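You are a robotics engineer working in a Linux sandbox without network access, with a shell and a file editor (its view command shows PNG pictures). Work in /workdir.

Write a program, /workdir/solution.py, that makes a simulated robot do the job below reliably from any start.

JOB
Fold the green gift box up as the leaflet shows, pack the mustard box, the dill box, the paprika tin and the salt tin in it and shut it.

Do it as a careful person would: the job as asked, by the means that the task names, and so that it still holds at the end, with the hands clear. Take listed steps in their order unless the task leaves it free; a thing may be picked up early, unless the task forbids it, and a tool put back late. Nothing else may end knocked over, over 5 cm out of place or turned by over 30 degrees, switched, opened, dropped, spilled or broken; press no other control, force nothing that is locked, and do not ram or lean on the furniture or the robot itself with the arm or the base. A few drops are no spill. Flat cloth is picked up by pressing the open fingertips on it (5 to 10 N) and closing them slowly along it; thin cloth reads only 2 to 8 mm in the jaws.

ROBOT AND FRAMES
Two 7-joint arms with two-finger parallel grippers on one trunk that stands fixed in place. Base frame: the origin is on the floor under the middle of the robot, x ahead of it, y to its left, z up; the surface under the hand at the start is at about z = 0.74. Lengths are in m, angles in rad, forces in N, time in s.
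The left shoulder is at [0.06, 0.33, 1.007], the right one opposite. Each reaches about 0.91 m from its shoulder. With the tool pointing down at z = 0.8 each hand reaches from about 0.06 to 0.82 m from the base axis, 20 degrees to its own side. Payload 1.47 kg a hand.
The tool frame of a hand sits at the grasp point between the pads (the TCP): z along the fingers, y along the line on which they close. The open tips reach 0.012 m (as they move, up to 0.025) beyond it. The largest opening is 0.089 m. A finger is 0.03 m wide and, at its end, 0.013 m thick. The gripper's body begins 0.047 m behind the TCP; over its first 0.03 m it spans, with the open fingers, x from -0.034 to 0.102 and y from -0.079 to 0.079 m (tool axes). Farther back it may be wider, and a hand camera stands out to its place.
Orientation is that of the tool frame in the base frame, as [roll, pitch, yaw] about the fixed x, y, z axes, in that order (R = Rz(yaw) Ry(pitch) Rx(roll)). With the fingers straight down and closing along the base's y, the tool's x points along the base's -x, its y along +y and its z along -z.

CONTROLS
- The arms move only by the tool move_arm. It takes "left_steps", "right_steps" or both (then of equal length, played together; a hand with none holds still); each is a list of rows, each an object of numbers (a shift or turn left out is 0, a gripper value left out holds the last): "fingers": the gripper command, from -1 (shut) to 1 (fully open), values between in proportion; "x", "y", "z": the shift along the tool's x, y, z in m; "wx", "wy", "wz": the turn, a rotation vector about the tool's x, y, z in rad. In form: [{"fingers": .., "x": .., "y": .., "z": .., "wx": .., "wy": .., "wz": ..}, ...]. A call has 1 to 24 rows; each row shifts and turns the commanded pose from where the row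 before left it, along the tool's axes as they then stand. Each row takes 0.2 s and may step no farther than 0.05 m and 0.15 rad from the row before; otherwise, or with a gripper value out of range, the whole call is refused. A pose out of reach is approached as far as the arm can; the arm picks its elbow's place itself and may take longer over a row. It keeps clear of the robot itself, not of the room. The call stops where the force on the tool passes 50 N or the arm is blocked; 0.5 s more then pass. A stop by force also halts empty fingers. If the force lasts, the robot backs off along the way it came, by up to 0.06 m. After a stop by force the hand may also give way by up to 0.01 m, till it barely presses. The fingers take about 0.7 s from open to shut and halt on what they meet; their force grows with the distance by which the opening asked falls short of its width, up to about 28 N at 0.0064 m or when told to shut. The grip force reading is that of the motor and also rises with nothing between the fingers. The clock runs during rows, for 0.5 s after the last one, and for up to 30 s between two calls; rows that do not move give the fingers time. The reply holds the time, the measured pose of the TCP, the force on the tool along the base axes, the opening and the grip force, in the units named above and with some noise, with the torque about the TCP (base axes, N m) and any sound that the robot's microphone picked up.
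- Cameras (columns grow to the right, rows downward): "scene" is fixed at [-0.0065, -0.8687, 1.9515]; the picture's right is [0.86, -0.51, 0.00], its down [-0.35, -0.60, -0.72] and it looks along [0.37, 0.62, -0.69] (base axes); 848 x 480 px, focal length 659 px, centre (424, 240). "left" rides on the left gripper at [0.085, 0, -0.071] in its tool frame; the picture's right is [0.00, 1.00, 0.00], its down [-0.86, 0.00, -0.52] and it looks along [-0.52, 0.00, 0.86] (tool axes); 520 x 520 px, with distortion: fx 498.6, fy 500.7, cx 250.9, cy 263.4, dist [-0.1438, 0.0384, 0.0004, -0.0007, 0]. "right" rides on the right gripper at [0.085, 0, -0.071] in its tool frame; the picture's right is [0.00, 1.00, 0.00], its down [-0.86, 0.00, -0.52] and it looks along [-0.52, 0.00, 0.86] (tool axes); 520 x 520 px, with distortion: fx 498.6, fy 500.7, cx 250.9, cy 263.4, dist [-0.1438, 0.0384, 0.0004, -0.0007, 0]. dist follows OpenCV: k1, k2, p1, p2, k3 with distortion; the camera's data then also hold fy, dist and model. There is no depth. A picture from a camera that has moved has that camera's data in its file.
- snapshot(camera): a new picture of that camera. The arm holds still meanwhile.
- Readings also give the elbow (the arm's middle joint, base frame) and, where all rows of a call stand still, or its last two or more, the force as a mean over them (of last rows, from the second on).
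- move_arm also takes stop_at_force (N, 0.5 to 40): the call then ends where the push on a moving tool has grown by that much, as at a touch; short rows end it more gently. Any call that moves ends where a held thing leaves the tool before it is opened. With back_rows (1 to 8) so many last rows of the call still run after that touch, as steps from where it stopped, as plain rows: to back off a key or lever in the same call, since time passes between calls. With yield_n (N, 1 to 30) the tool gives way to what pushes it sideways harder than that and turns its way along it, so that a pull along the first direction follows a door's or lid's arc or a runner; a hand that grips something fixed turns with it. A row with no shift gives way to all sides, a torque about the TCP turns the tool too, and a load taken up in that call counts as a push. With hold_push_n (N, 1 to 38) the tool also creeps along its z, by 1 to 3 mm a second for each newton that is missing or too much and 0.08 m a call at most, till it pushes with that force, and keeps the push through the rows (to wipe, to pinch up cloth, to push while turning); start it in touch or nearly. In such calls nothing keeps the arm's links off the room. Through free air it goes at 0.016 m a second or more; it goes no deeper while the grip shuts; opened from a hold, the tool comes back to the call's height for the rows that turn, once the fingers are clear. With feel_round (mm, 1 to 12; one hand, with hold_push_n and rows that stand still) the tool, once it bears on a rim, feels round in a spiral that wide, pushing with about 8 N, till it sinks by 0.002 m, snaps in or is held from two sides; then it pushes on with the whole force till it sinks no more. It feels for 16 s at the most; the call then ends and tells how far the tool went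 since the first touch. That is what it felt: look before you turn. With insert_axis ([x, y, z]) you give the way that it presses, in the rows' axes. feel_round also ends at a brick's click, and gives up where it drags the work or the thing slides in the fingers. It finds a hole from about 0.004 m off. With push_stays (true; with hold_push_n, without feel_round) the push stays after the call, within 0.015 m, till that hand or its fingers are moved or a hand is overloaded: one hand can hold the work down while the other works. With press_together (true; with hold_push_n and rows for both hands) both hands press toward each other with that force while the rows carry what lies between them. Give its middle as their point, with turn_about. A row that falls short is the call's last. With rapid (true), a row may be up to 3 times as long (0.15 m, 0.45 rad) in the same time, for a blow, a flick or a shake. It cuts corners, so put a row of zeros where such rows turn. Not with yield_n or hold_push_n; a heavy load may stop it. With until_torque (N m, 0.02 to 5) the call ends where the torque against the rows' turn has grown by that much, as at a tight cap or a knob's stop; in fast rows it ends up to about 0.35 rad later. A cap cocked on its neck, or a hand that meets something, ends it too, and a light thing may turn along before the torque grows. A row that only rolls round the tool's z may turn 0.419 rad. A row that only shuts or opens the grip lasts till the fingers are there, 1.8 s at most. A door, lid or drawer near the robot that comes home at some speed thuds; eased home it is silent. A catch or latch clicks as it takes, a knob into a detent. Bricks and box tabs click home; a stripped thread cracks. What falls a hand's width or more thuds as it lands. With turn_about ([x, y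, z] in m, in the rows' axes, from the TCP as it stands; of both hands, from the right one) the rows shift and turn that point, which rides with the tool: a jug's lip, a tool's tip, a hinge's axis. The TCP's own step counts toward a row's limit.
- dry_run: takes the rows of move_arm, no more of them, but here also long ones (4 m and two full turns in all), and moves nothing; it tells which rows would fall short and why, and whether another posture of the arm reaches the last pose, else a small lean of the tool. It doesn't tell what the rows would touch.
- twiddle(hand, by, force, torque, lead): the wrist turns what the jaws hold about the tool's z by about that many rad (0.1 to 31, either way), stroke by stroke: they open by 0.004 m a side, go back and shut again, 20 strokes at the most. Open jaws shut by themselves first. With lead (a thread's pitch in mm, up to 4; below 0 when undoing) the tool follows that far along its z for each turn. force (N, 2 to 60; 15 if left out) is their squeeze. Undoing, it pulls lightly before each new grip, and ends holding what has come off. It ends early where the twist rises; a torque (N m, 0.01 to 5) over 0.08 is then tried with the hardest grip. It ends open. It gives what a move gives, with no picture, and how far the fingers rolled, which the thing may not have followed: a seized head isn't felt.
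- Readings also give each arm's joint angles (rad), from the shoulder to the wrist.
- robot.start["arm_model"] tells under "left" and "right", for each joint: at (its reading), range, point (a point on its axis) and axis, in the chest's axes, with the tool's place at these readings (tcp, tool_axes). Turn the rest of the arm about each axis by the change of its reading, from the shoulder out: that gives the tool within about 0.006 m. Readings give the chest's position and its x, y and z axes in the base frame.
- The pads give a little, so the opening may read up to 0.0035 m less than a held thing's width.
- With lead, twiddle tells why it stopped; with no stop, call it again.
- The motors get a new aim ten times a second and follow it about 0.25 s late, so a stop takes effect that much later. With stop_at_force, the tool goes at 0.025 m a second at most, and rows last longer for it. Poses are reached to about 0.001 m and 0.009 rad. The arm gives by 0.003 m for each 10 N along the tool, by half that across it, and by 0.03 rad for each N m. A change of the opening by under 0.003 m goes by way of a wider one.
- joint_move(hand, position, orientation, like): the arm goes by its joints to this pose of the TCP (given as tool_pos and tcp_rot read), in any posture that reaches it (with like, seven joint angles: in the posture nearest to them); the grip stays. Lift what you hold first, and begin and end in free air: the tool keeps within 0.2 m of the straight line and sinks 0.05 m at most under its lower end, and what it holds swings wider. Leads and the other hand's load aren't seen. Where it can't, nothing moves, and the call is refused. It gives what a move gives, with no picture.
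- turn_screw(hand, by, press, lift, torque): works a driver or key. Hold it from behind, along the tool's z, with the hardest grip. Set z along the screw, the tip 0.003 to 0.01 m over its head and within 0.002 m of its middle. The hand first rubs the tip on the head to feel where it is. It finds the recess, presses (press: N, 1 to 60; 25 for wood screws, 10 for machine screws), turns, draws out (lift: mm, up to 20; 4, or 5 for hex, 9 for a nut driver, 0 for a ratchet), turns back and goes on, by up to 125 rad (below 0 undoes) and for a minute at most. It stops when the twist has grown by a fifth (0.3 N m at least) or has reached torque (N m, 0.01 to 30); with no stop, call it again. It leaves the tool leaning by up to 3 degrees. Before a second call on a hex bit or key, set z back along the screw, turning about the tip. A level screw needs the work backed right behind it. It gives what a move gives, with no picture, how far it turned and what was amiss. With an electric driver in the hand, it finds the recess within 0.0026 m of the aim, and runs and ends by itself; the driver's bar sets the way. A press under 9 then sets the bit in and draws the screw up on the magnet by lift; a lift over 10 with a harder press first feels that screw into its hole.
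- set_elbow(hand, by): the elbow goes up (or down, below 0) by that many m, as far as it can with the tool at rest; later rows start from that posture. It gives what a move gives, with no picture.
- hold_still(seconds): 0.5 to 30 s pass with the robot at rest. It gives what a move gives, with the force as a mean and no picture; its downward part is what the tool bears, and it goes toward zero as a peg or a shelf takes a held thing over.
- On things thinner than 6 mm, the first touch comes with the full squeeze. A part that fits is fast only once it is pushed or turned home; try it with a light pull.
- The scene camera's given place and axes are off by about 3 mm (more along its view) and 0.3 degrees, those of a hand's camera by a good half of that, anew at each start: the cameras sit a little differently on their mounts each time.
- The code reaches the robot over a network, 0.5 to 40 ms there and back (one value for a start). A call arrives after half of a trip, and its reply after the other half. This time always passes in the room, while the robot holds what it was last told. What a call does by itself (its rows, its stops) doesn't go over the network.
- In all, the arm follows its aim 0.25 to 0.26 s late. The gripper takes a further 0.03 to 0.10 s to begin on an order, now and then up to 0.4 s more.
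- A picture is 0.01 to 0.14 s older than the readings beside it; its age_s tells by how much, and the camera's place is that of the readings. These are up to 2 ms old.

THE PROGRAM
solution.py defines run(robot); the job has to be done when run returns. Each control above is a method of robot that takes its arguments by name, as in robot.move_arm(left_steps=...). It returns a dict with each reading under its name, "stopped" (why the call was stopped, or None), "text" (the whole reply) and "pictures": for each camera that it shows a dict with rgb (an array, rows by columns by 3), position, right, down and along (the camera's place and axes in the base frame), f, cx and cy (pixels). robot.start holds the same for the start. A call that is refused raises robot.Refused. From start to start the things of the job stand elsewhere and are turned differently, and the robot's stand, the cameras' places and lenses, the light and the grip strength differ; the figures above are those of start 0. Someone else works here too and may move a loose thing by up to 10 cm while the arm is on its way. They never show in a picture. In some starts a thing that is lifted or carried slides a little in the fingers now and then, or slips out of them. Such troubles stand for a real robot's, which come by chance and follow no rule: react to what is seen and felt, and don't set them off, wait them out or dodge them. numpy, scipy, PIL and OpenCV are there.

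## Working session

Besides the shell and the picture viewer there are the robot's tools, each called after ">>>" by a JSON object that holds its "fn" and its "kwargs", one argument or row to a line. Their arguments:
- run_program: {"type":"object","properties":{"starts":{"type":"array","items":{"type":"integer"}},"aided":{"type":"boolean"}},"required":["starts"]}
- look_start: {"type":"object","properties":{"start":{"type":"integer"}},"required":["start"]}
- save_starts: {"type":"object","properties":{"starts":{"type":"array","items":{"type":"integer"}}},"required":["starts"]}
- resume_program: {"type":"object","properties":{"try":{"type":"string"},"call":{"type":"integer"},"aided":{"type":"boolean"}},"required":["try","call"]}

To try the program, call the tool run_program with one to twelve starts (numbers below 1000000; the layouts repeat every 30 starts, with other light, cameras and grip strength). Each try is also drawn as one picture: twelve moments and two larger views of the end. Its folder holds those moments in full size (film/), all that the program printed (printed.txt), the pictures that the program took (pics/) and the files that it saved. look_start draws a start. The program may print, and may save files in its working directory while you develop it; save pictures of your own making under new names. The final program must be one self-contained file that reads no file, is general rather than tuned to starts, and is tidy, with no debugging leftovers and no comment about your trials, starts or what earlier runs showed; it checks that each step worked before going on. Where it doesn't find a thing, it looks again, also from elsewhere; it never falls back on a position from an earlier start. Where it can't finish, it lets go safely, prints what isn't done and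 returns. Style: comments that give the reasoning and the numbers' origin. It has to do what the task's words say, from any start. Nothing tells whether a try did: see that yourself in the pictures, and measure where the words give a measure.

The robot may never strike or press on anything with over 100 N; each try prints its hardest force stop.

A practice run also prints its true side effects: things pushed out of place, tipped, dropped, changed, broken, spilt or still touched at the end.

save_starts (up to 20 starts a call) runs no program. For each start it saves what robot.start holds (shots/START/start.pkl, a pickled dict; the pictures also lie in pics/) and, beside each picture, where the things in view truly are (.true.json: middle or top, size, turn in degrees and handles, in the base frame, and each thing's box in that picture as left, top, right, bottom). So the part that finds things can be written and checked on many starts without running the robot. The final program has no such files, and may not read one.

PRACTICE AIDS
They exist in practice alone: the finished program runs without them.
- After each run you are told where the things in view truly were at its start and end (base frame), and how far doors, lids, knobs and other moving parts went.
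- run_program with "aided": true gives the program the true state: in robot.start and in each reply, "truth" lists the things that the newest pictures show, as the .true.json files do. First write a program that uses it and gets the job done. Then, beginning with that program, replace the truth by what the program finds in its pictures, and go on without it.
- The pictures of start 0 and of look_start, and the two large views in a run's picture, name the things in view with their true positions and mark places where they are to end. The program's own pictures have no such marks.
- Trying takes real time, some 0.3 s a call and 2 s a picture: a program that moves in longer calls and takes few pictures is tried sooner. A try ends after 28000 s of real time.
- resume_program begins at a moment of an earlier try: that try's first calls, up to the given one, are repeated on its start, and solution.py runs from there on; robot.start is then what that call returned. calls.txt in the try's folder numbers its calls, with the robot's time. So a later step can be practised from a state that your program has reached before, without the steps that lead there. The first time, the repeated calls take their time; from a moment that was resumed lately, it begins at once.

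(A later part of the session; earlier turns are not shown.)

```bash
cd /workdir && wc -l src/*.py && cat src/a_geometry.py src/b_arms.py
```

```text
  179 src/a_geometry.py
  305 src/b_arms.py
  298 src/c_vision.py
  178 src/d_scene.py
  729 src/e_steps.py
  103 src/f_job.py
    2 src/y_fixed.py
  124 src/z_dev.py
 1918 total
import functools
import itertools
import math
import re
from collections import namedtuple

import cv2
import numpy as np
from scipy.optimize import least_squares
from scipy.spatial.transform import Rotation

# ---------------------------------------------------------------------------
# Geometry. Lengths are in mm and angles in degrees; only the class Arms talks
# to the robot in m and rad.
# ---------------------------------------------------------------------------

U, V, UP = np.eye(3)
OTHER = {"left": "right", "right": "left"}
TABLE = 740.0       # height of the table's top

# A pose of the TCP, and the opening that goes with it (None: as it is).
Pose = namedtuple("Pose", "p R opening", defaults=[None])


class Failed(Exception):
    """A step could not be done."""


def sin(a):
    return math.sin(math.radians(a))


def cos(a):
    return math.cos(math.radians(a))


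def wrap(a):
    return (a + 180) % 360 - 180


def vec(*v):
    return np.array(v, float)


def unit(v):
    return np.asarray(v, float) / np.linalg.norm(v)


def turn(axis, angle):
    return cv2.Rodrigues(unit(axis) * math.radians(angle))[0]


def turn_between(R0, R1):
    """The rotation vector (rad, in the axes of R0) that leads from R0 to R1."""
    return cv2.Rodrigues(R0.T @ R1)[0].ravel()


def between_poses(a, b, share):
    return Pose(a.p + share * (b.p - a.p), a.R @ cv2.Rodrigues(share * turn_between(a.R, b.R))[0])


def axes(z, x):
    """Tool axes with the fingers along z and the camera as near to x as can be."""
    z = unit(z)
    x = unit(np.asarray(x, float) - z * np.dot(x, z))
    return np.column_stack([x, np.cross(z, x), z])


def leaning(towards, angle):
    """The fingers' direction when the wrist leans from upright towards a level direction."""
    return -unit([towards[0], towards[1], 0]) * sin(angle) - UP * cos(angle)


def tip_length(opening):
    """How far the tips stand beyond the TCP. They ride on 55 mm links: 12 mm open, 24.5 mm shut."""
    return math.sqrt(55 ** 2 - (opening / 2 - 9) ** 2) - 29.76


def shifted(pose, by):
    return pose._replace(p=pose.p + by)


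def swung(pose, spot, axis, angle):
    """The pose turned about a spot that is given in its own axes."""
    arm, R = pose.R @ spot, turn(axis, angle)
    return pose._replace(p=pose.p + arm - R @ arm, R=R @ pose.R)


def backed(pose, by):
    """The pose drawn back along its own fingers."""
    return shifted(pose, -by * pose.R[:, 2])


# ---------------------------------------------------------------------------
# The blank, measured in rectified pictures. Box axes: u to the right, v towards
# the lid, w up, from the middle of the floor's underside.
# ---------------------------------------------------------------------------

CARD = 3.0                          # thickness; the creases lie half way up
HALF_U, HALF_V = 98.0, 56.5         # creases round the floor
WALL = 61.0                         # height of front and back wall
EAR_U = 95.0                        # creases of the ears
SIDE, STRIP, INNER = 61.5, 6.8, 59.2    # outer wall, wall top, inner wall
LID, TUCK = 110.0, 54.5
WING_U = 87.5                       # creases of the lid's wings
FLAP_U = HALF_U + SIDE + STRIP + INNER      # end of a flat side flap
TUCK_V = HALF_V + WALL + LID + TUCK         # end of the flat tuck flap

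# A panel hangs on its parent by a crease; `out` is the way it points while flat.
Panel = namedtuple("Panel", "parent crease out outline")


def blank_panels():
    def mirrored(half):
        return half + [(-u, v) for u, v in reversed(half)]

    top_v, lid_v = HALF_V + WALL, HALF_V + WALL + LID
    notch = [(11 * cos(a), 11 * sin(a) - top_v) for a in (0, 30, 60, 80)]
    panels = {
        "floor": Panel(None, None, None, mirrored([(HALF_U, -HALF_V), (HALF_U, HALF_V)])),
        "front": Panel("floor", (0, -HALF_V), (0, -1), mirrored([(EAR_U, -HALF_V), (EAR_U, -top_v)] + notch)),
        "back": Panel("floor", (0, HALF_V), (0, 1), mirrored([(EAR_U, HALF_V), (EAR_U, top_v)])),
        "lid": Panel("back", (0, top_v), (0, 1), mirrored([(WING_U, top_v), (WING_U, lid_v)])),
        "tuck": Panel("lid", (0, lid_v), (0, 1),
                      mirrored([(82.5, lid_v), (82.5, 262), (80, 272), (72.5, 279.5), (62.5, TUCK_V)])),
    }
    ear = [(EAR_U, 59.5), (143.5, 59.5), (147.5, 63.5), (147.5, 100), (123, 114.5), (EAR_U, 114.5)]
    wing = [(WING_U, 119), (103, 124.5), (121, 139.5), (139, 166), (139, 202), (WING_U, 220)]
    for s in (-1, 1):
        for wall, f in (("front", -1), ("back", 1)):
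            panels[wall + " ear", s] = Panel(wall, (s * EAR_U, 0), (s, 0), [(s * u, f * v) for u, v in ear])
        panels["wing", s] = Panel("lid", (s * WING_U, 0), (s, 0), [(s * u, v) for u, v in wing])
        parent, u = "floor", HALF_U
        for name, width, near, far in (("outer", SIDE, 57.5, 57.5), ("strip", STRIP, 53.5, 53.5), ("inner", INNER, 53.5, 50.5)):
            outline = [(s * u, -near), (s * (u + width), -far), (s * (u + width), far), (s * u, near)]
            panels[name, s] = Panel(parent, (s * u, 0), (s, 0), outline)
            parent, u = (name, s), u + width
    return panels


PANELS = blank_panels()


class Box:
    """Where the box lies and how far each crease is folded (0 is flat, inwards counts up)."""

    def __init__(self, x, y, yaw, folds=None):
        self.x, self.y, self.yaw = x, y, yaw
        self.folds = dict(folds or {})
        self.origin = vec(x, y, TABLE)
        self.R = turn(UP, yaw)

    def at(self, x, y, yaw):
        return Box(x, y, yaw, self.folds)

    def folded(self, folds):
        return Box(self.x, self.y, self.yaw, {**self.folds, **folds})

    def to_base(self, points):
        return np.asarray(points, float) @ self.R.T + self.origin

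    def from_base(self, points):
        return (np.asarray(points, float) - self.origin) @ self.R

    def frames(self):
        """For each panel (R, t), which take its points on the flat blank to the base frame."""
        frames = {"floor": (self.R, self.origin)}
        for name, panel in PANELS.items():
            if panel.parent:
                R, t = frames[panel.parent]
                crease = vec(*panel.crease, CARD / 2)
                fold = turn((panel.out[1], -panel.out[0], 0), self.folds.get(name, 0.0))
                frames[name] = (R @ fold, t + R @ (crease - fold @ crease))
        return frames

    def pose(self, point, z, x, opening, spot=(0, 0)):
        """The pose that puts a spot of the fingertips (tool x, y) on a point; all in box axes."""
        R = self.R @ axes(z, x)
        return Pose(self.to_base(point) - R @ vec(*spot, tip_length(opening)), R, opening)


# ---------------------------------------------------------------------------
# The arms: their reach, the room they take, and their moves.
# ---------------------------------------------------------------------------

EASY, DOABLE = 0.9, 1.4     # strains of an arm: one to plan for, and one to put up with


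class Chain:
    """The kinematics of one arm, from the model that the robot gives."""

    def __init__(self, model, chest, chest_axes):
        A = np.array(chest_axes, float).T
        self.zero = np.array(model["at"])
        self.low, self.high = (np.array(model["range"]) + (0.1, -0.1)).T
        self.points = 1000 * (np.array(model["point"]) @ A.T + chest)
        self.axes = np.array([unit(A @ a) for a in model["axis"]])
        self.tcp = 1000 * (A @ model["tcp"] + chest)
        self.R = Rotation.from_matrix(A @ np.array(model["tool_axes"]).T).as_matrix()
        self.shoulder = self.points[0]
        self.twists = np.zeros((7, 4, 4))       # how points move as each joint begins to turn
        self.twists[:, :3, :3] = np.cross(np.eye(3), self.axes[:, None])
        self.twists[:, :3, 3] = np.cross(self.points, self.axes)

    def forward(self, q):
        """The TCP's pose, and for each joint the matrix that takes its link from the model's place to its own."""
        angles = (q - self.zero)[:, None, None]
        links = np.eye(4) + np.sin(angles) * self.twists + (1 - np.cos(angles)) * (self.twists @ self.twists)
        for i in range(1, 7):
            links[i] = links[i - 1] @ links[i]
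        R, t = links[6, :3, :3], links[6, :3, 3]
        return Pose(R @ self.tcp + t, R @ self.R), links

    def jacobian(self, q):
        """The TCP's pose, and how fast it shifts (in m) and turns as each joint turns."""
        pose, links = self.forward(q)
        R, t = links[:, :3, :3], links[:, :3, 3]
        shifts = R @ (self.twists[:, :3, :3] @ ((pose.p - t)[:, None] @ R).transpose(0, 2, 1) + self.twists[:, :3, 3:])
        return pose, shifts[:, :, 0].T / 1000, (R @ self.axes[:, :, None])[:, :, 0].T

    def near(self, pose, q):
        """Joint angles for the pose, found from q, with the elbow up; None if there are none."""
        q = np.array(q, float)
        for i in range(40):
            now, shifts, turns = self.jacobian(q)
            miss = np.concatenate([(pose.p - now.p) / 1000, 0.3 * now.R @ turn_between(now.R, pose.R)])
            J = np.vstack([shifts, 0.3 * turns])
            inverse = J.T @ np.linalg.inv(J @ J.T + 1e-4 * np.eye(6))
            step = inverse @ miss
            if i < 30:      # the spare freedom goes to untwisting the upper arm, which lifts the elbow
                spare = np.eye(7)[2] - inverse @ J[:, 2]
                step -= (q[2] + step[2]) * spare / max(spare[2], 0.3)
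            size = np.abs(step).max()
            q = np.clip(q + step * 0.5 / max(size, 0.5), self.low, self.high)
            if size < 2e-3:
                break
        return q if np.linalg.norm(miss) < 3e-3 else None

    def strain(self, q):
        """Low for an easy posture: elbow up and bent, wrist away from its stops."""
        return (2 * abs(q[2]) + 0.2 * abs(q[4]) + 0.1 * abs(q[6]) + 3 * max(0, abs(q[6]) - 2.7)
                + 3 * max(0, 0.95 - q[3]) + 2 * max(0, 0.3 - q[5]))

    def solve(self, pose):
        """The easiest posture for the pose, or None."""
        d = pose.p - 250 * pose.R[:, 2] - self.shoulder
        if np.linalg.norm(d) > 740:     # upper arm 293, forearm 351, wrist offset 76
            return None
        swing = math.atan2(d[1], d[0]) * self.axes[0][2]
        found = [self.near(pose, [swing, 0.2, 0, 1.8, 0, 1.2, roll]) for roll in (-1.6, 1.6)]
        return min((q for q in found if q is not None), key=self.strain, default=None)

    def follow(self, poses):
        """Postures along a path, or None if some part of it is out of reach."""
        postures = [self.solve(poses[0])]
        for pose in poses[1:]:
            if postures[-1] is not None:
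                postures.append(self.near(pose, postures[-1]))
        return None if postures[-1] is None else postures

    def balls(self, q, opening):
        """Balls that fill out the hand and the forearm."""
        pose, links = self.forward(q)
        elbow, wrist = (links[i, :3] @ (*self.points[i], 1) for i in (3, 5))
        return np.vstack([hand_balls(pose._replace(opening=opening)), np.linspace((*wrist, 55), (*elbow, 55), 5)])


def hand_balls(pose):
    """Balls (x, y, z, radius) that fill out the wrist, the camera and the fingers; sized from pictures."""
    h, t = pose.opening / 2, tip_length(pose.opening)
    balls = [(0, 0, -160, 48), (0, 0, -220, 52), (-40, 0, -98, 27), (88, 0, -85, 22), (60, 0, -105, 15)]
    for s in (-1, 1):
        balls += [(0, s * (h + 4), t - 12, 14), (0, s * (h + 8), t - 34, 16), (0, s * (h + 19), t - 54, 16),
                  (0, s * 68, -54, 14), (0, s * 64, -78, 18), (0, s * 24, -72, 27), (0, s * 16, -112, 38)]
    balls = np.array(balls, float)
    balls[:, :3] = balls[:, :3] @ pose.R.T + pose.p
    return balls


# A block is something to keep clear of: its middle, its axes and its half sizes.
Block = namedtuple("Block", "middle R half")


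def card_blocks(box, names=PANELS):
    blocks, frames = [], box.frames()
    for name in names:
        (R, t), outline = frames[name], np.array(PANELS[name].outline)
        low, high = np.r_[outline.min(0), 0], np.r_[outline.max(0), CARD]
        blocks.append(Block(R @ (low + high) / 2 + t, R, (high - low) / 2))
    return blocks


def gap_to_blocks(balls, blocks):
    middles, Rs, halves = (np.array(part) for part in zip(*blocks))
    local = np.einsum("bnj,bjk->bnk", balls[None, :, :3] - middles[:, None], Rs)
    outside = np.maximum(np.abs(local) - halves[:, None], 0)
    return (np.linalg.norm(outside, axis=2) - balls[:, 3]).min()


def gap_between(balls, others):
    apart = np.linalg.norm(balls[:, None, :3] - others[None, :, :3], axis=2)
    return (apart - balls[:, 3:] - others[:, 3]).min()


class Arms:
    """Turns paths of poses into the robot's rows and keeps track of where the arms are aimed."""

    def __init__(self, robot):
        self.robot = robot
        self.reading = start = robot.start
        self.chains = {hand: Chain(start["arm_model"][hand], start["chest position"], start["chest axes"])
                       for hand in OTHER}
        self.aim = {hand: self.pose(hand) for hand in OTHER}
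        self.unsure = set()     # hands whose aim the robot has moved by itself
        self.holding = {}       # the force (a vector) with which a hand holds the work down
        self.clicks = 0         # how many have been heard

    def call(self, control, **arguments):
        reply = getattr(self.robot, control)(**arguments)
        self.clicks += str(reply.get("heard")).count("click")
        return reply

    def pose(self, hand):
        R = Rotation.from_euler("xyz", self.reading[hand + "_tcp_rot"]).as_matrix()
        return Pose(1000 * np.array(self.reading[hand + "_tool_pos"]), R)

    def opening(self, hand):
        return 1000 * self.reading[hand + "_opening"]

    def tip(self, hand):
        pose = self.pose(hand)
        return pose.p + pose.R[:, 2] * tip_length(self.opening(hand))

    def force(self, hand):
        return np.array(self.reading.get(hand + "_mean force", self.reading[hand + "_ft_force"]))

    def joints(self, hand):
        return np.array(self.reading[hand + "_joint angles"])

    def balls(self, hand):
        return self.chains[hand].balls(self.joints(hand), self.opening(hand))

    def give(self, hand):
        """The matrix of how far the hand gives, in mm for each newton: each joint by 1 mrad for a N m, and
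        0.26 mm on top of that (fitted to pushes on a table). It does not give straight along the force."""
        shifts = self.chains[hand].jacobian(self.joints(hand))[1]
        return shifts @ shifts.T + 0.26 * np.eye(3)

    def steps(self, hand, path, speed):
        """The path cut into poses a row apart: `speed` mm and 0.14 rad at most (the robot allows 0.15)."""
        last, steps = self.aim[hand], []
        for pose in path:
            angle = np.linalg.norm(turn_between(last.R, pose.R))
            n = max(1, math.ceil(np.linalg.norm(pose.p - last.p) / speed), math.ceil(angle / 0.14))
            steps += [between_poses(last, pose, k / n)._replace(opening=pose.opening) for k in range(1, n + 1)]
            last = pose
        return steps

    def send(self, hand, steps, **options):
        """One call of move_arm. Returns why it stopped, or None."""
        rows, last = [], self.aim[hand]
        self.holding.pop(hand, None)
        for pose in steps:
            values = np.r_[last.R.T @ (pose.p - last.p) / 1000, turn_between(last.R, pose.R)]
            rows.append(dict(zip(("x", "y", "z", "wx", "wy", "wz"), values.tolist())))
            if pose.opening is not None:
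                rows[-1]["fingers"] = float(np.clip(pose.opening / 44.5 - 1, -1, 1))
            last = pose
        self.reading = self.call("move_arm", **{hand + "_steps": rows}, **options)
        stopped, fell_short = self.reading["stopped"], "out of reach" in self.reading["text"]
        if fell_short and not stopped and np.linalg.norm(self.pose(hand).p - last.p) > 10:
            stopped = "sent out of its reach"
        # Rows count from the robot's own aim, which can't be read. The pose shows it to about 1 mm,
        # and less well under a load, so a reading is only blended in unless the robot has moved the aim.
        force = self.force(hand)
        loaded = np.linalg.norm(force) > 1.5
        share = 1.0 if stopped or fell_short or hand in self.unsure else 0.0 if loaded else 0.4
        self.aim[hand] = between_poses(last, shifted(self.pose(hand), -self.give(hand) @ force * loaded), share)
        if not loaded:
            self.unsure.discard(hand)
        # A jolt on either hand ends the push of the one that holds the work down; it is then taken up anew.
        other = OTHER[hand]
        if other in self.holding and self.force(other)[2] < -0.5 * self.holding[other][2]:
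            self.aim[other] = self.pose(other)
            self.hold_down(other, self.holding[other])
        return stopped

    def move(self, hand, path, speed=45, holding=False):
        """Follows the path. Card that both fingers touched counts as a held thing, and the robot
        halts when it leaves them; unless something is meant to be held, the move then goes on."""
        steps = self.steps(hand, path, speed)
        while steps:
            stopped = self.send(hand, steps[:24])
            if not stopped:
                steps = steps[24:]
            elif "held thing" in stopped and not holding or f"({OTHER[hand]} hand)" in stopped:
                row = re.search(r"row (\d+)", stopped)
                steps = self.steps(hand, steps[min(int(row.group(1)) if row else 24, 24, len(steps)) - 1:], speed)
            else:
                raise Failed(f"the {hand} hand was {stopped}")

    def hold_down(self, hand, force):
        self.push(hand, [self.aim[hand]] * 12, force, push_stays=True)
        self.holding[hand] = force

    def push(self, hand, path, force, in_touch=True, **options):
        """Follows a short path while pushing with a steady force.

        In touch, the aim has to creep the way that the arm gives, or the force would come out askew."""
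        axis = unit(self.give(hand) @ force if in_touch else force)
        steps = self.steps(hand, path, 45)
        self.unsure.add(hand)
        stopped = self.send(hand, steps, hold_push_n=float(force @ axis), insert_axis=(self.aim[hand].R.T @ axis).tolist(), **options)
        if not stopped:
            self.aim[hand] = self.aim[hand]._replace(R=steps[-1].R)

    def touch(self, hand, pose, newtons=2):
        """Creeps towards the pose; true if something was met on the way."""
        return bool(self.send(hand, self.steps(hand, [pose], 2)[:24], stop_at_force=newtons))

    def grip(self, hand, opening):
        """Sets the fingers and returns the opening at which they came to rest."""
        self.move(hand, [self.aim[hand]._replace(opening=opening)])
        return self.opening(hand)

    def wait(self, seconds):
        self.reading = self.call("hold_still", seconds=seconds)

    def travel(self, hand, goal, blocks, holding=False):
        """Goes through free air to the pose, clear of the blocks and of the other arm.

        The way is planned in joint angles, so that the wrist unwinds the right way round and
        the elbow stays up; it is then sent as rows."""
        chain, others = self.chains[hand], self.balls(OTHER[hand])
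        opening = max(self.opening(hand), goal.opening or 0)
        first, last = self.joints(hand), chain.solve(goal)
        if last is None or gap_between(chain.balls(last, opening), others) < 0:
            raise Failed(f"the {hand} hand cannot get to {goal.p.round()}")

        def between(q0, q1):
            n = math.ceil(max(np.abs(q1 - q0).max() / 0.05, 1))
            return [q0 + (q1 - q0) * k / n for k in range(1, n + 1)]

        def gap(q):
            balls = chain.balls(q, opening)
            return min(gap_to_blocks(balls, blocks), gap_between(balls, others) - 15)

        def drawn_back(q):
            """The posture itself, and ones with the hand drawn back, higher or nearer to the shoulder."""
            pose = chain.forward(q)[0]
            home = unit((chain.shoulder - pose.p) * [1, 1, 0])
            found = [chain.near(shifted(backed(pose, back), UP * up + home * nearer), q) for back, up, nearer
                     in ((70, 0, 0), (0, 90, 20), (0, 60, 120), (90, 90, 40), (0, 180, 60), (0, 260, 140))]
            return [q] + [v for v in found if v is not None]

        def length(way):
            return sum(np.abs(b - a).max() for a, b in zip(way, way[1:]))

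        # The ends may lie closer to the work than the 25 mm wanted on the way.
        ends = [(chain.forward(q)[0].p, gap(q) - 3) for q in (first, last)]

        def clear(q):
            p = chain.forward(q)[0].p
            return gap(q) >= min(25, *(least + 0.1 * np.linalg.norm(p - end) for end, least in ends))

        ways = sorted(([first, a, b, last] for a in drawn_back(first) for b in drawn_back(last)), key=length)
        for way in ways:
            postures = [q for a, b in zip(way, way[1:]) if a is not b for q in between(a, b)]
            if all(map(clear, postures)):
                break
        else:
            raise Failed(f"no free way for the {hand} hand to {goal.p.round()}")
        path = [chain.forward(q)[0]._replace(opening=goal.opening) for q in postures[:-1]]
        self.move(hand, thinned(self.aim[hand], path + [goal]), holding=holding)


def thinned(start, path):
    """Leaves out poses of a dense path as long as each row stays within the robot's limits."""
    kept = [start]
    for pose, following in zip(path, path[1:]):
        if (np.linalg.norm(following.p - kept[-1].p) > 45
                or np.linalg.norm(turn_between(kept[-1].R, following.R)) > 0.14):
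            kept.append(pose)
    return kept[1:] + path[-1:]
```

```bash
cd /workdir && cat src/c_vision.py
```

```text
# ---------------------------------------------------------------------------
# Seeing. A thing is found by its colour, and then measured by fitting the
# silhouette of its known shape to the pictures.
# ---------------------------------------------------------------------------

AGREED = 0.7        # a silhouette that fits agrees to 0.9 or more, a wrong one to about 0.3


def ramp(values, no, yes):
    """0 at `no` and beyond, 1 at `yes` and beyond."""
    return np.clip((values - no) / (yes - no), 0, 1)


def square(size):
    return np.ones((size, size), np.uint8)


def filled(shape, polygons):
    image = np.zeros(shape, np.uint8)
    for polygon in polygons:
        cv2.fillPoly(image, [np.round(16 * polygon).astype(np.int32)], 1, shift=4)
    return np.float32(image)


class Picture:
    """A picture without its lens distortion. Its colours are kept as logarithms of ratios,
    which shadows and the exposure leave alone."""

    def __init__(self, data, robot_balls, shift):
        self.R = np.array([data["right"], data["down"], data["along"]])
        self.place = 1000 * np.array(data["position"]) + shift @ self.R
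        self.K = np.array([[data["f"], 0, data["cx"]], [0, data.get("fy", data["f"]), data["cy"]], [0, 0, 1]])
        rgb = cv2.undistort(np.float32(data["rgb"]), self.K, np.array(data.get("dist", np.zeros(5)), float))
        self.rgb = cv2.GaussianBlur(rgb, (0, 0), 0.7)
        red, green, blue = cv2.split(np.log(self.rgb + 4))
        self.red_green, self.green_blue, self.light = red - green, green - blue, (red + green + blue) / 3
        self.seen = np.ones(red.shape, np.float32)      # 0 where the robot is in the way
        for ball in robot_balls:
            depth = (ball[:3] - self.place) @ self.R[2]
            if depth > 1.6 * ball[3]:
                middle = self.pixels(ball[:3]).round().astype(int).tolist()
                cv2.circle(self.seen, middle, round(1.5 * ball[3] * data["f"] / depth), 0, -1)

    def pixels(self, points):
        seen_from_here = (np.asarray(points) - self.place) @ self.R.T @ self.K.T
        return seen_from_here[..., :2] / np.maximum(seen_from_here[..., 2:], 5)

    def middle(self, z):
        """Where the line of sight meets a level plane."""
        return self.place + self.R[2] * (z - self.place[2]) / self.R[2, 2]

    def silhouette(self, faces):
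        return filled(self.seen.shape, map(self.pixels, faces))


class Map:
    """A level plane from above: 1 where some picture shows the colour, -1 where none does,
    0 where nothing is seen. Unless told otherwise, it covers all that the arms can reach."""

    def __init__(self, pictures, colour, z, middle=(620, 25), half=(380, 775), cell=3.0):
        self.cell = cell
        self.x, self.y = np.meshgrid(*(np.arange(m - h, m + h, cell) for m, h in zip(middle, half)))
        layers = []
        for picture in pictures:
            where = np.float32(picture.pixels(np.dstack([self.x, self.y, np.full(self.x.shape, z)])))
            image = np.where(picture.seen > 0, cv2.GaussianBlur(colour(picture), (0, 0), 1), np.float32("nan"))
            layers.append(cv2.remap(image, where, None, cv2.INTER_NEAREST, borderValue=math.nan))
        self.values = np.nan_to_num(2 * np.fmax.reduce(layers) - 1)

    def drawn(self, outlines, yaw, reach):
        """The outlines, turned by the yaw, as cells round the middle of a square of that reach."""
        half, fine = math.ceil(reach / self.cell), 3
        to_cells = turn(UP, yaw)[:2, :2].T * fine / self.cell
        size = 2 * half + 1
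        image = filled((fine * size,) * 2, (outline[:, :2] @ to_cells + fine * half + 1 for outline in outlines))
        return cv2.resize(image, (size, size), interpolation=cv2.INTER_AREA)

    def weighed(self, weights):
        return cv2.filter2D(self.values, -1, weights, borderType=cv2.BORDER_CONSTANT)

    def best(self, scores_at, yaws):
        """The best score, and its place (x, y, yaw)."""
        found = []
        for yaw in yaws:
            scores = scores_at(yaw)
            cell = scores.argmax()
            found.append((scores.flat[cell], vec(self.x.flat[cell], self.y.flat[cell], yaw)))
        return max(found, key=lambda item: item[0])

    def search(self, outlines, yaws):
        """The place at which a shape covers most of the colour and has least of it round about."""
        reach = max(np.linalg.norm(outline[:, :2], axis=1).max() for outline in outlines) + 5 * self.cell

        def scores_at(yaw):
            shape = self.drawn(outlines, yaw, reach)
            return self.weighed(2 * shape - cv2.dilate(shape, square(9)))

        return self.best(scores_at, yaws)[1]


class Fit:
    """Fits a shape to pictures. `faces(values, picture)` gives its faces for the values that are sought."""

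    def __init__(self, pictures, colour, faces):
        self.views = [(picture, colour(picture)) for picture in pictures]
        self.faces = faces

    def misfit(self, values, blur):
        """Where silhouette and colour differ, blurred over that many pixels. Its square is an area in pixels."""
        parts = []
        for picture, colour in self.views:
            differing = (picture.silhouette(self.faces(values, picture)) - colour) * picture.seen
            small = cv2.resize(differing, None, fx=1 / blur, fy=1 / blur, interpolation=cv2.INTER_AREA)
            parts.append(blur * cv2.GaussianBlur(small, (0, 0), 1).ravel())
        return np.concatenate(parts)

    def wrong_area(self, values):
        return float(np.square(self.misfit(values, 4)).sum())

    def refine(self, guess, steps, blurs):
        """Gauss-Newton from coarse to fine. A value's step moves its edge by about a pixel.
        A faint pull towards the guess keeps those values in place that the pictures don't show."""
        values, pull = np.array(guess, float), 0.02
        for blur in blurs:
            moves = np.diag(steps) * blur / 2
            for _ in range(6):
                J = np.array([self.misfit(values + move, blur) - self.misfit(values - move, blur) for move in moves]) / blur
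                change = np.linalg.solve(J @ J.T + (pull + 2 / blur) * np.eye(len(values)),
                                         -J @ self.misfit(values, blur) - pull * (values - guess) / steps)
                values += np.clip(change, -3 * blur, 3 * blur) * steps
                if np.abs(change).max() < 0.1 * blur:
                    break
        return values

    def agreement(self, values):
        """1 if all along the outline the colour is inside and not outside, 0 if the two don't differ."""
        good, length = 0.0, 0.0
        for picture, colour in self.views:
            shape = cv2.morphologyEx(picture.silhouette(self.faces(values, picture)), cv2.MORPH_CLOSE, square(7))
            inside = cv2.erode(shape, square(7)) - cv2.erode(shape, square(11))
            outside = cv2.dilate(shape, square(11)) - cv2.dilate(shape, square(7))
            good += ((inside * (colour > 0.5) + outside * (colour < 0.5)) * picture.seen).sum()
            length += ((inside + outside) * picture.seen).sum()
        return 2 * good / length - 1 if length > 400 else 0.0


# The card.

def card_colour(picture):
    """Red against green is about -0.4 on the card, 0 on grey things and 0.3 on the wood."""
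    card = np.float32((picture.red_green < -0.13) & (picture.green_blue > -0.04))
    # A threshold moves a blurred edge towards its darker side. Along the outline, the card's share
    # of each pixel is therefore taken from where the pixel lies between its neighbours.
    near = cv2.getStructuringElement(cv2.MORPH_ELLIPSE, (9, 9))
    green = picture.rgb[..., 1] - picture.rgb[..., 0]
    share = (green - cv2.erode(green, near)) / (cv2.morphologyEx(green, cv2.MORPH_GRADIENT, near) + 1e-3)
    return np.where(cv2.morphologyEx(card, cv2.MORPH_GRADIENT, near) > 0, ramp(share, 0.2, 0.8), card)


def card_faces(box, eye):
    """The side of each panel that is turned to the eye. The cut edges are brown and don't count."""
    faces = []
    for name, (R, t) in box.frames().items():
        outline = np.array(PANELS[name].outline)
        w = CARD if (eye - t) @ R[:, 2] > CARD / 2 else 0.0
        faces.append(np.c_[outline, np.full(len(outline), w)] @ R.T + t)
    return faces


PLACE_STEPS = [0.8, 0.8, 0.3]       # mm, mm, degrees: about a pixel each, seen from 0.4 m


def box_fit(pictures, box, creases=()):
    """The fit of the box's place and of these creases, the values to begin with, and the box for given values."""
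    def box_of(values):
        return box.at(*values[:3]).folded(dict(zip(creases, values[3:])))

    fit = Fit(pictures, card_colour, lambda values, picture: card_faces(box_of(values), picture.place))
    return fit, vec(box.x, box.y, box.yaw, *(box.folds.get(name, 0.0) for name in creases)), box_of


def measure_box(pictures, box, creases=()):
    """The box as the pictures show it, if it is roughly where it is thought to be; else None."""
    fit, values, box_of = box_fit(pictures, box)
    fit, values, box_of = box_fit(pictures, box_of(fit.refine(values, PLACE_STEPS, (16, 8))), creases)
    # A crease may be far from where it is thought to be; another angle has to fit clearly better.
    for i in range(3, len(values)):
        others = [np.r_[values[:i], angle, values[i + 1:]] for angle in range(-50, 111, 10)]
        panel = list(PANELS).index(creases[i - 3])
        others = [other for other in others if card_faces(box_of(other), UP)[panel][:, 2].min() > TABLE - 3]
        best = min(others, key=fit.wrong_area, default=values)
        if fit.wrong_area(best) < fit.wrong_area(values) - 250:
            values = best
    values = fit.refine(values, PLACE_STEPS + [0.6] * len(creases), (8, 4, 2))
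    return box_of(values) if fit.agreement(values) > AGREED else None


def search_box(pictures, box, yaws, creases=()):
    """The box wherever the pictures show it, or None."""
    place = Map(pictures, card_colour, TABLE + CARD).search(card_faces(box.at(0, 0, 0), 2000 * UP), yaws)
    return measure_box(pictures, box.at(*place), creases)


def box_moved(picture, box):
    """Whether a picture from close by fits a box that lies 2 to 10 cm off clearly better."""
    fit, values, _ = box_fit([picture], box)
    shifts = [r * vec(cos(a), sin(a), 0) for r in (20, 40, 70, 100) for a in range(0, 360, 30)]
    return min(fit.wrong_area(values + shift) for shift in shifts) < 0.5 * fit.wrong_area(values) - 2000


def calibrated(pictures, cameras, box):
    """The flat blank, and how far each camera is from its given place (along its own axes).

    That error is about 2 mm and turns with the hand, so views with different headings show it."""
    def faces(values, picture):
        shift = values[3:].reshape(-1, 3)[list(OTHER).index(cameras[pictures.index(picture)])]
        return [face - shift @ picture.R for face in card_faces(box.at(*values[:3]), picture.place)]

    fit = Fit(pictures, card_colour, faces)
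    values = fit.refine(np.r_[box.x, box.y, box.yaw, np.zeros(6)], PLACE_STEPS + [0.8, 0.8, 2.0] * 2, (8, 4, 2))
    if fit.agreement(values) < AGREED or np.abs(values[3:].reshape(-1, 3)[:, :2]).max() > 7:
        return None     # the blank was moved between the pictures
    return box.at(*values[:3]), dict(zip(OTHER, values[3:].reshape(-1, 3)))


# The table and the tray.

def wood_colour(picture):
    """Red against blue is 0.65 or more on the wood, and 0.4 at most on the tray and the floor."""
    return ramp(picture.red_green + picture.green_blue, 0.45, 0.62) * ramp(picture.green_blue - picture.red_green, 0.45, 0.3)


def table_edge(pictures):
    """The x of the table's front edge. Card may jut out over it and tells nothing."""
    wood, card = Map(pictures, wood_colour, TABLE), Map(pictures, card_colour, TABLE)
    wood_beyond = np.cumsum((wood.values * (card.values < 0)).sum(axis=0)[::-1])
    return wood.x[0, ::-1][wood_beyond.argmax()]


def rectangle(length, width):
    return np.array([(-1, -1), (1, -1), (1, 1), (-1, 1)]) * (length / 2, width / 2)


TRAY_SIZE = (270.0, 170.0, 12.0)
TRAY_FLOOR = 4.0


def search_tray(pictures, near):
    """The tray's place: the rectangle round the spices that is not wood."""
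    view = Map(pictures, lambda picture: 1 - wood_colour(picture), TABLE + TRAY_SIZE[2], near, (200, 200))
    return view.search([rectangle(*TRAY_SIZE[:2])], range(0, 180, 3))


# The spices. Each is 18 mm high and has a white label in the middle of its coloured top.
# The ramps reach from a white thing to the colour; glare leaves about half of that.

def mustard_colour(picture):
    return ramp(picture.green_blue - picture.red_green, 0.1, 0.5) * (picture.red_green > 0)


def dill_colour(picture):
    return ramp(picture.green_blue, 0.1, -0.3)


def paprika_colour(picture):
    return ramp(picture.red_green - picture.green_blue, 0.0, 0.5)


def salt_colour(picture):
    grey = ramp(np.abs(picture.red_green) + np.abs(picture.green_blue), 0.6, 0.4)
    return grey * ramp(np.float32(np.percentile(picture.light, 97)) - picture.light, 0.3, 1.3)


Spice = namedtuple("Spice", "colour outline label width round")
SPICE_HEIGHT = 18.0
SPICE_TOP = TABLE + TRAY_FLOOR + SPICE_HEIGHT
SPICE_BOX = rectangle(66, 42), rectangle(56, 16), 42.0, False
SPICE_TIN = np.array([(23 * cos(a), 23 * sin(a)) for a in range(0, 360, 15)]), rectangle(29, 11), 46.0, True
SPICES = {"mustard box": Spice(mustard_colour, *SPICE_BOX), "dill box": Spice(dill_colour, *SPICE_BOX),
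          "paprika tin": Spice(paprika_colour, *SPICE_TIN), "salt tin": Spice(salt_colour, *SPICE_TIN)}


def search_spice(picture, spice, top, near, reach):
    """The place (x, y, yaw) of a spice whose top is at this height, within reach of a spot; or None.

    The top must have more of the colour than both its label and its surroundings."""
    view = Map([picture], spice.colour, top, near[:2], (reach + 45,) * 2, 1.5)

    def scores_at(yaw):
        label, face, wider = (view.drawn([outline], yaw, 55) for outline in (spice.label, spice.outline, 1.35 * spice.outline))
        on_label, on_face, round_about = (view.weighed(part / part.sum()) for part in (label, face - label, wider - face))
        return np.sqrt(np.maximum(on_face - on_label, 0) * np.maximum(on_face - round_about, 0))

    score, place = view.best(scores_at, range(0, 180, 15))
    score, place = view.best(scores_at, np.arange(-8, 9, 2) + place[2])
    return place if score > 0.7 else None     # a spice scores 0.9 to 1.6, other things 0.5 at most
```

```bash
cd /workdir && cat src/d_scene.py src/f_job.py
```

```text
# ---------------------------------------------------------------------------
# The scene: what is known of the things on the table, and the ways to look at
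# them and to get to them.
# ---------------------------------------------------------------------------

SIDE_OF = {"left": 1, "right": -1}      # the sign of y on that hand's side


def view_pose(target, heading, towards, tilt):
    """The camera 430 mm from the target, from where it takes in the whole blank. The fingers point
    towards the heading, 31 degrees off the line of sight."""
    along = leaning(towards, tilt)
    R = axes(along, heading) @ turn(V, 31.2)
    return Pose(target - 430 * along - R @ vec(85, 0, -71), R, 89)


class Scene:
    def __init__(self, robot):
        self.arms = Arms(robot)
        self.shifts = dict.fromkeys(("left", "right", "scene"), np.zeros(3))
        self.busy = set()       # hands that are at work on something
        self.box = None
        self.edge = None        # x of the table's front edge
        self.tray = None        # x, y, yaw
        self.spices = {}        # x, y, yaw of those that have been found and not yet taken

    # Keeping clear.

    def obstacles(self):
        """The leaflet, which leans at the back of the table, and the tray with its spices."""
        blocks = []
        if self.edge is not None:
            R = turn(V, 20)
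            blocks.append(Block(vec(self.edge + 410, 200, TABLE) + R @ (100, 0, 160), R, vec(100, 350, 160)))
        if self.tray is not None:
            half = vec(*TRAY_SIZE[:2], SPICE_TOP - TABLE) / 2
            blocks.append(Block(vec(*self.tray[:2], TABLE + half[2]), turn(UP, self.tray[2]), half))
        return blocks

    def blocks(self):
        table = Block(vec(0, 0, TABLE - 50), np.eye(3), vec(2000, 2000, 50))
        return [table] + self.obstacles() + (card_blocks(self.box) if self.box else [])

    def rim(self):
        """The tray's rim as a string of small balls."""
        corners = rectangle(*TRAY_SIZE[:2]) @ turn(UP, self.tray[2])[:2, :2].T + self.tray[:2]
        return np.array([(*point, TABLE + 8, 3) for i in range(4) for point in np.linspace(corners[i - 1], corners[i], 25)])

    def tray_gap(self, box):
        return gap_to_blocks(self.rim(), card_blocks(box))

    def effort(self, hand, poses):
        """The arm's worst strain on its way through the poses; infinite if it can't get through."""
        chain = self.arms.chains[hand]
        if min(gap_to_blocks(hand_balls(pose), self.obstacles()) for pose in poses) < 8:
            return math.inf
        postures = chain.follow(poses)
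        return max(map(chain.strain, postures)) if postures else math.inf

    # Getting about.

    def park(self, hand):
        pose = Pose(vec(380, 440 * SIDE_OF[hand], 1040), axes(-UP, U))
        if np.linalg.norm(self.arms.aim[hand].p - pose.p) > 10:
            self.arms.travel(hand, pose, self.blocks())

    def go(self, hand, pose, holding=False):
        if OTHER[hand] not in self.busy:
            self.park(OTHER[hand])
        self.arms.travel(hand, pose, self.blocks(), holding)

    def reach(self, hand, pose, back=50):
        """Goes behind a pose at the box, makes sure that the box is still there, and comes up along the fingers."""
        self.go(hand, backed(pose, back))
        if not self.busy and box_moved(self.picture(hand), self.box):
            thought = self.box
            self.survey(hand)
            if np.linalg.norm(self.box.origin - thought.origin) > 5 or abs(self.box.yaw - thought.yaw) > 3:
                raise Failed("the box is no longer where it was")
            self.go(hand, backed(pose, back))
        self.busy.add(hand)
        self.arms.move(hand, [pose], 25)

    def withdraw(self, hand, by=70):
        self.arms.move(hand, [backed(self.arms.aim[hand], by)])
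        self.busy.discard(hand)

    def let_go(self):
        """Takes both hands off whatever they are doing; the one that holds the work down goes last."""
        for hand in sorted(self.busy, key=lambda hand: hand in self.arms.holding):
            if self.arms.opening(hand) > 1.5:
                self.arms.grip(hand, min(self.arms.opening(hand) + 25, 89))
            self.withdraw(hand, 100)

    # Looking.

    def picture(self, camera):
        data = self.arms.call("snapshot", camera=camera)["pictures"][camera]
        return Picture(data, np.vstack([self.arms.balls(hand) for hand in OTHER]), self.shifts[camera])

    def look_at(self, hand, target, towards=None, least_tilt=0, turns=(0, 40, -40)):
        """A picture from as nearly above the target as the arm can manage, or None. The camera stands
        off towards the shoulder unless told otherwise."""
        chain, other = self.arms.chains[hand], OTHER[hand]
        away = unit((target - chain.shoulder) * [1, 1, 0])
        for tilt, angle in itertools.product(range(least_tilt, 46, 10), turns):
            pose = view_pose(target, turn(UP, angle) @ away, -away if towards is None else towards, tilt)
            q = chain.solve(pose)
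            if q is None or chain.strain(q) > DOABLE:
                continue
            if other not in self.busy or gap_between(chain.balls(q, 89), self.arms.balls(other)) > 30:
                self.go(hand, pose)
                return self.picture(hand)
        return None

    def sweep(self, first=()):
        """Pictures of these spots, and then of the whole table, part by part."""
        for x, y in [*first, *((620, y) for y in (-200, -450, 50, 300))]:
            picture = self.look_at("left" if y > 150 else "right", vec(x, y, TABLE))
            if picture:
                yield picture

    def find_blank(self):
        """Finds the flat blank, and with its help the cameras' errors and the table's edge."""
        def views():
            yield [self.picture(camera) for camera in self.shifts]
            for picture in self.sweep():
                yield [picture, self.picture("scene")]

        for pictures in views():
            self.box = search_box(pictures, Box(0, 0, 0), range(-180, 180, 6))
            if self.box:
                middle = self.box.to_base((0, 40, 0))
                pictures = [self.look_at("left", middle, turns=(110, -110)), self.look_at("left", middle), self.look_at("right", middle)]
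                result = all(pictures) and calibrated(pictures, ("left", "left", "right"), self.box)
                if result:
                    self.box, shifts = result
                    self.shifts.update(shifts)
                    self.edge = table_edge(pictures)
                    return
        raise Failed("the flat box is not to be seen")

    def find_spices(self, names, near):
        """Looks near a spot, then wherever one of them has turned up, then all over the table."""
        missing = list(names)
        for picture in self.sweep([near]):
            middle = picture.middle(SPICE_TOP)
            found = {name: search_spice(picture, SPICES[name], SPICE_TOP, middle, 230) for name in missing}
            self.spices.update({name: place for name, place in found.items() if place is not None})
            missing = [name for name in missing if found[name] is None]
            if not missing:
                return
        raise Failed(f"the {missing[0]} is not to be seen")

    def find_tray(self):
        """Finds the spices, which are first sought beside the blank, and the tray round them."""
        self.find_spices(SPICES, (self.edge + 230, self.box.y - 400))
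        middle = np.mean([place[:2] for place in self.spices.values()], axis=0)
        self.tray = search_tray([next(self.sweep([middle]))], middle)

    def survey(self, hand, creases=(), least_tilt=0):
        """Measures anew where the box is and how far these creases are folded. Returns the picture."""
        if self.box.folds.get("back", 0) > 60:      # the raised lid creeps, and each degree of it would look like 1 mm
            creases = list(dict.fromkeys([*creases, "lid"]))
        for viewer, tilt in ((hand, least_tilt), (OTHER[hand], least_tilt), (hand, 30), (OTHER[hand], 30)):
            corners = np.vstack(card_faces(self.box, UP))
            middle = (corners.min(0) + corners.max(0)) / 2
            middle = np.mean([middle, middle, *(block.middle for block in card_blocks(self.box, creases))], axis=0)
            picture = self.look_at(viewer, middle, vec(-0.5, SIDE_OF[viewer], 0), tilt) or self.look_at(viewer, middle)
            box = picture and (measure_box([picture], self.box, creases)
                               or search_box([picture], self.box, self.box.yaw + np.arange(-45, 46, 5), creases))
            if box:
                self.box = box
                return picture
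            self.let_go()
        raise Failed("the box is not to be seen, or not in the shape that it should have")


# ---------------------------------------------------------------------------
# The job: each step is given a place where both hands can do it, is done, is
# checked, and is tried again if need be.
# ---------------------------------------------------------------------------

def best_place(scene, steps):
    """The box at the place that suits the first step, and as many as may be of those after it."""
    def suited(box):
        return len(list(itertools.takewhile(lambda step: step.suits(box, EASY, 10), steps)))

    # The box stays near the table's edge and in the middle between the arms, as far as the tray allows.
    yaws = steps[0].yaws
    places = sorted(itertools.product((95, 75), range(60, 400, 20), yaws),
                    key=lambda place: abs(place[1] - 140) + 6 * abs(place[2] - yaws[0]) - 2 * place[0])
    boxes = [scene.box.at(scene.edge + x, y, scene.box.yaw + wrap(yaw - scene.box.yaw)) for x, y, yaw in places]
    best, most = None, 0
    for box in boxes:
        count = suited(box)
        if count > most:
            best, most = box, count
        if most == len(steps):
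            break
    best = best or next((box for box in boxes if steps[0].suits(box, DOABLE, 5)), None)
    if best is None:
        raise Failed("there is no place on the table where the hands can do it")
    return best


def way_round_tray(scene, goal):
    """The box at short intervals on its way to the goal. It is turned as far to the left of the goal as needed."""
    least = min(12, scene.tray_gap(scene.box) - 1)
    for y in np.arange(goal.y, 460, 20):
        way = [scene.box]
        for place in (vec(goal.x, y, scene.box.yaw), vec(goal.x, y, goal.yaw), vec(goal.x, goal.y, goal.yaw)):
            start = vec(way[-1].x, way[-1].y, way[-1].yaw)
            n = math.ceil(max(abs(place[2] - start[2]) / 6, np.linalg.norm((place - start)[:2]) / 20))
            way += [goal.at(*between) for between in np.linspace(start, place, n + 1)[1:]]
        if min(map(scene.tray_gap, way)) >= least:
            return way
    raise Failed("there is no way for the box past the tray")


def slide_box(scene, steps):
    """Takes the box by its front wall and slides it to a place that suits the next steps."""
    def grips(camera):
        return [box.pose((0, -HALF_V, 30), -UP, camera * U, 0) for box in way]

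    scene.let_go()
    way = way_round_tray(scene, best_place(scene, steps))
    effort, hand, camera = min((scene.effort(hand, grips(camera)), hand, camera) for hand in OTHER for camera in (-1, 1))
    if effort == math.inf:
        raise Failed("neither hand can slide the box to its place")
    scene.reach(hand, grips(camera)[0]._replace(opening=45), 60)
    steps[0].pinch(hand)
    scene.arms.move(hand, grips(camera), holding=True)
    scene.box = way[-1]
    scene.arms.grip(hand, 45)
    scene.withdraw(hand)
    scene.survey(hand)


def carry_out(scene, steps):
    """Does the first of the steps."""
    step, trouble = steps[0], None
    for _ in range(4):
        try:
            if not step.suits(scene.box, DOABLE, 0):
                slide_box(scene, steps)
                if not step.suits(scene.box, DOABLE, 0):
                    raise Failed("the box has not come to lie where it was to")
            step.act()
            trouble = Failed("it did not come out as it should")
        except Failed as failure:
            trouble = failure
            scene.let_go()
        if step.done():
            return
    raise trouble


def run(robot):
    scene = Scene(robot)
    steps = [RaiseFront(scene, 1), LiftBack(scene, -1), CreaseBack(scene, -1), FoldEars(scene, -1), FoldEars(scene, 1),
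             LiftSide(scene, 1), RollSide(scene, 1), LiftSide(scene, -1), RollSide(scene, -1),
             *(Pack(scene, name, side) for name, side in zip(SPICES, (-1, 1, -1, 1))),
             BendLidFlaps(scene, 1), ShutLid(scene, -1)]
    try:
        scene.find_blank()
        scene.find_tray()
        while steps:
            carry_out(scene, steps)
            steps.pop(0)
        print("The box is folded, packed and shut.")
    except (Failed, robot.Refused) as trouble:
        print(f"Stopped, as {trouble}. Not done: {', '.join(step.name for step in steps)}.")
    try:
        scene.let_go()
        for hand in OTHER:
            scene.park(hand)
    except (Failed, robot.Refused) as trouble:
        print(f"The hands are not quite out of the way, as {trouble}.")
```

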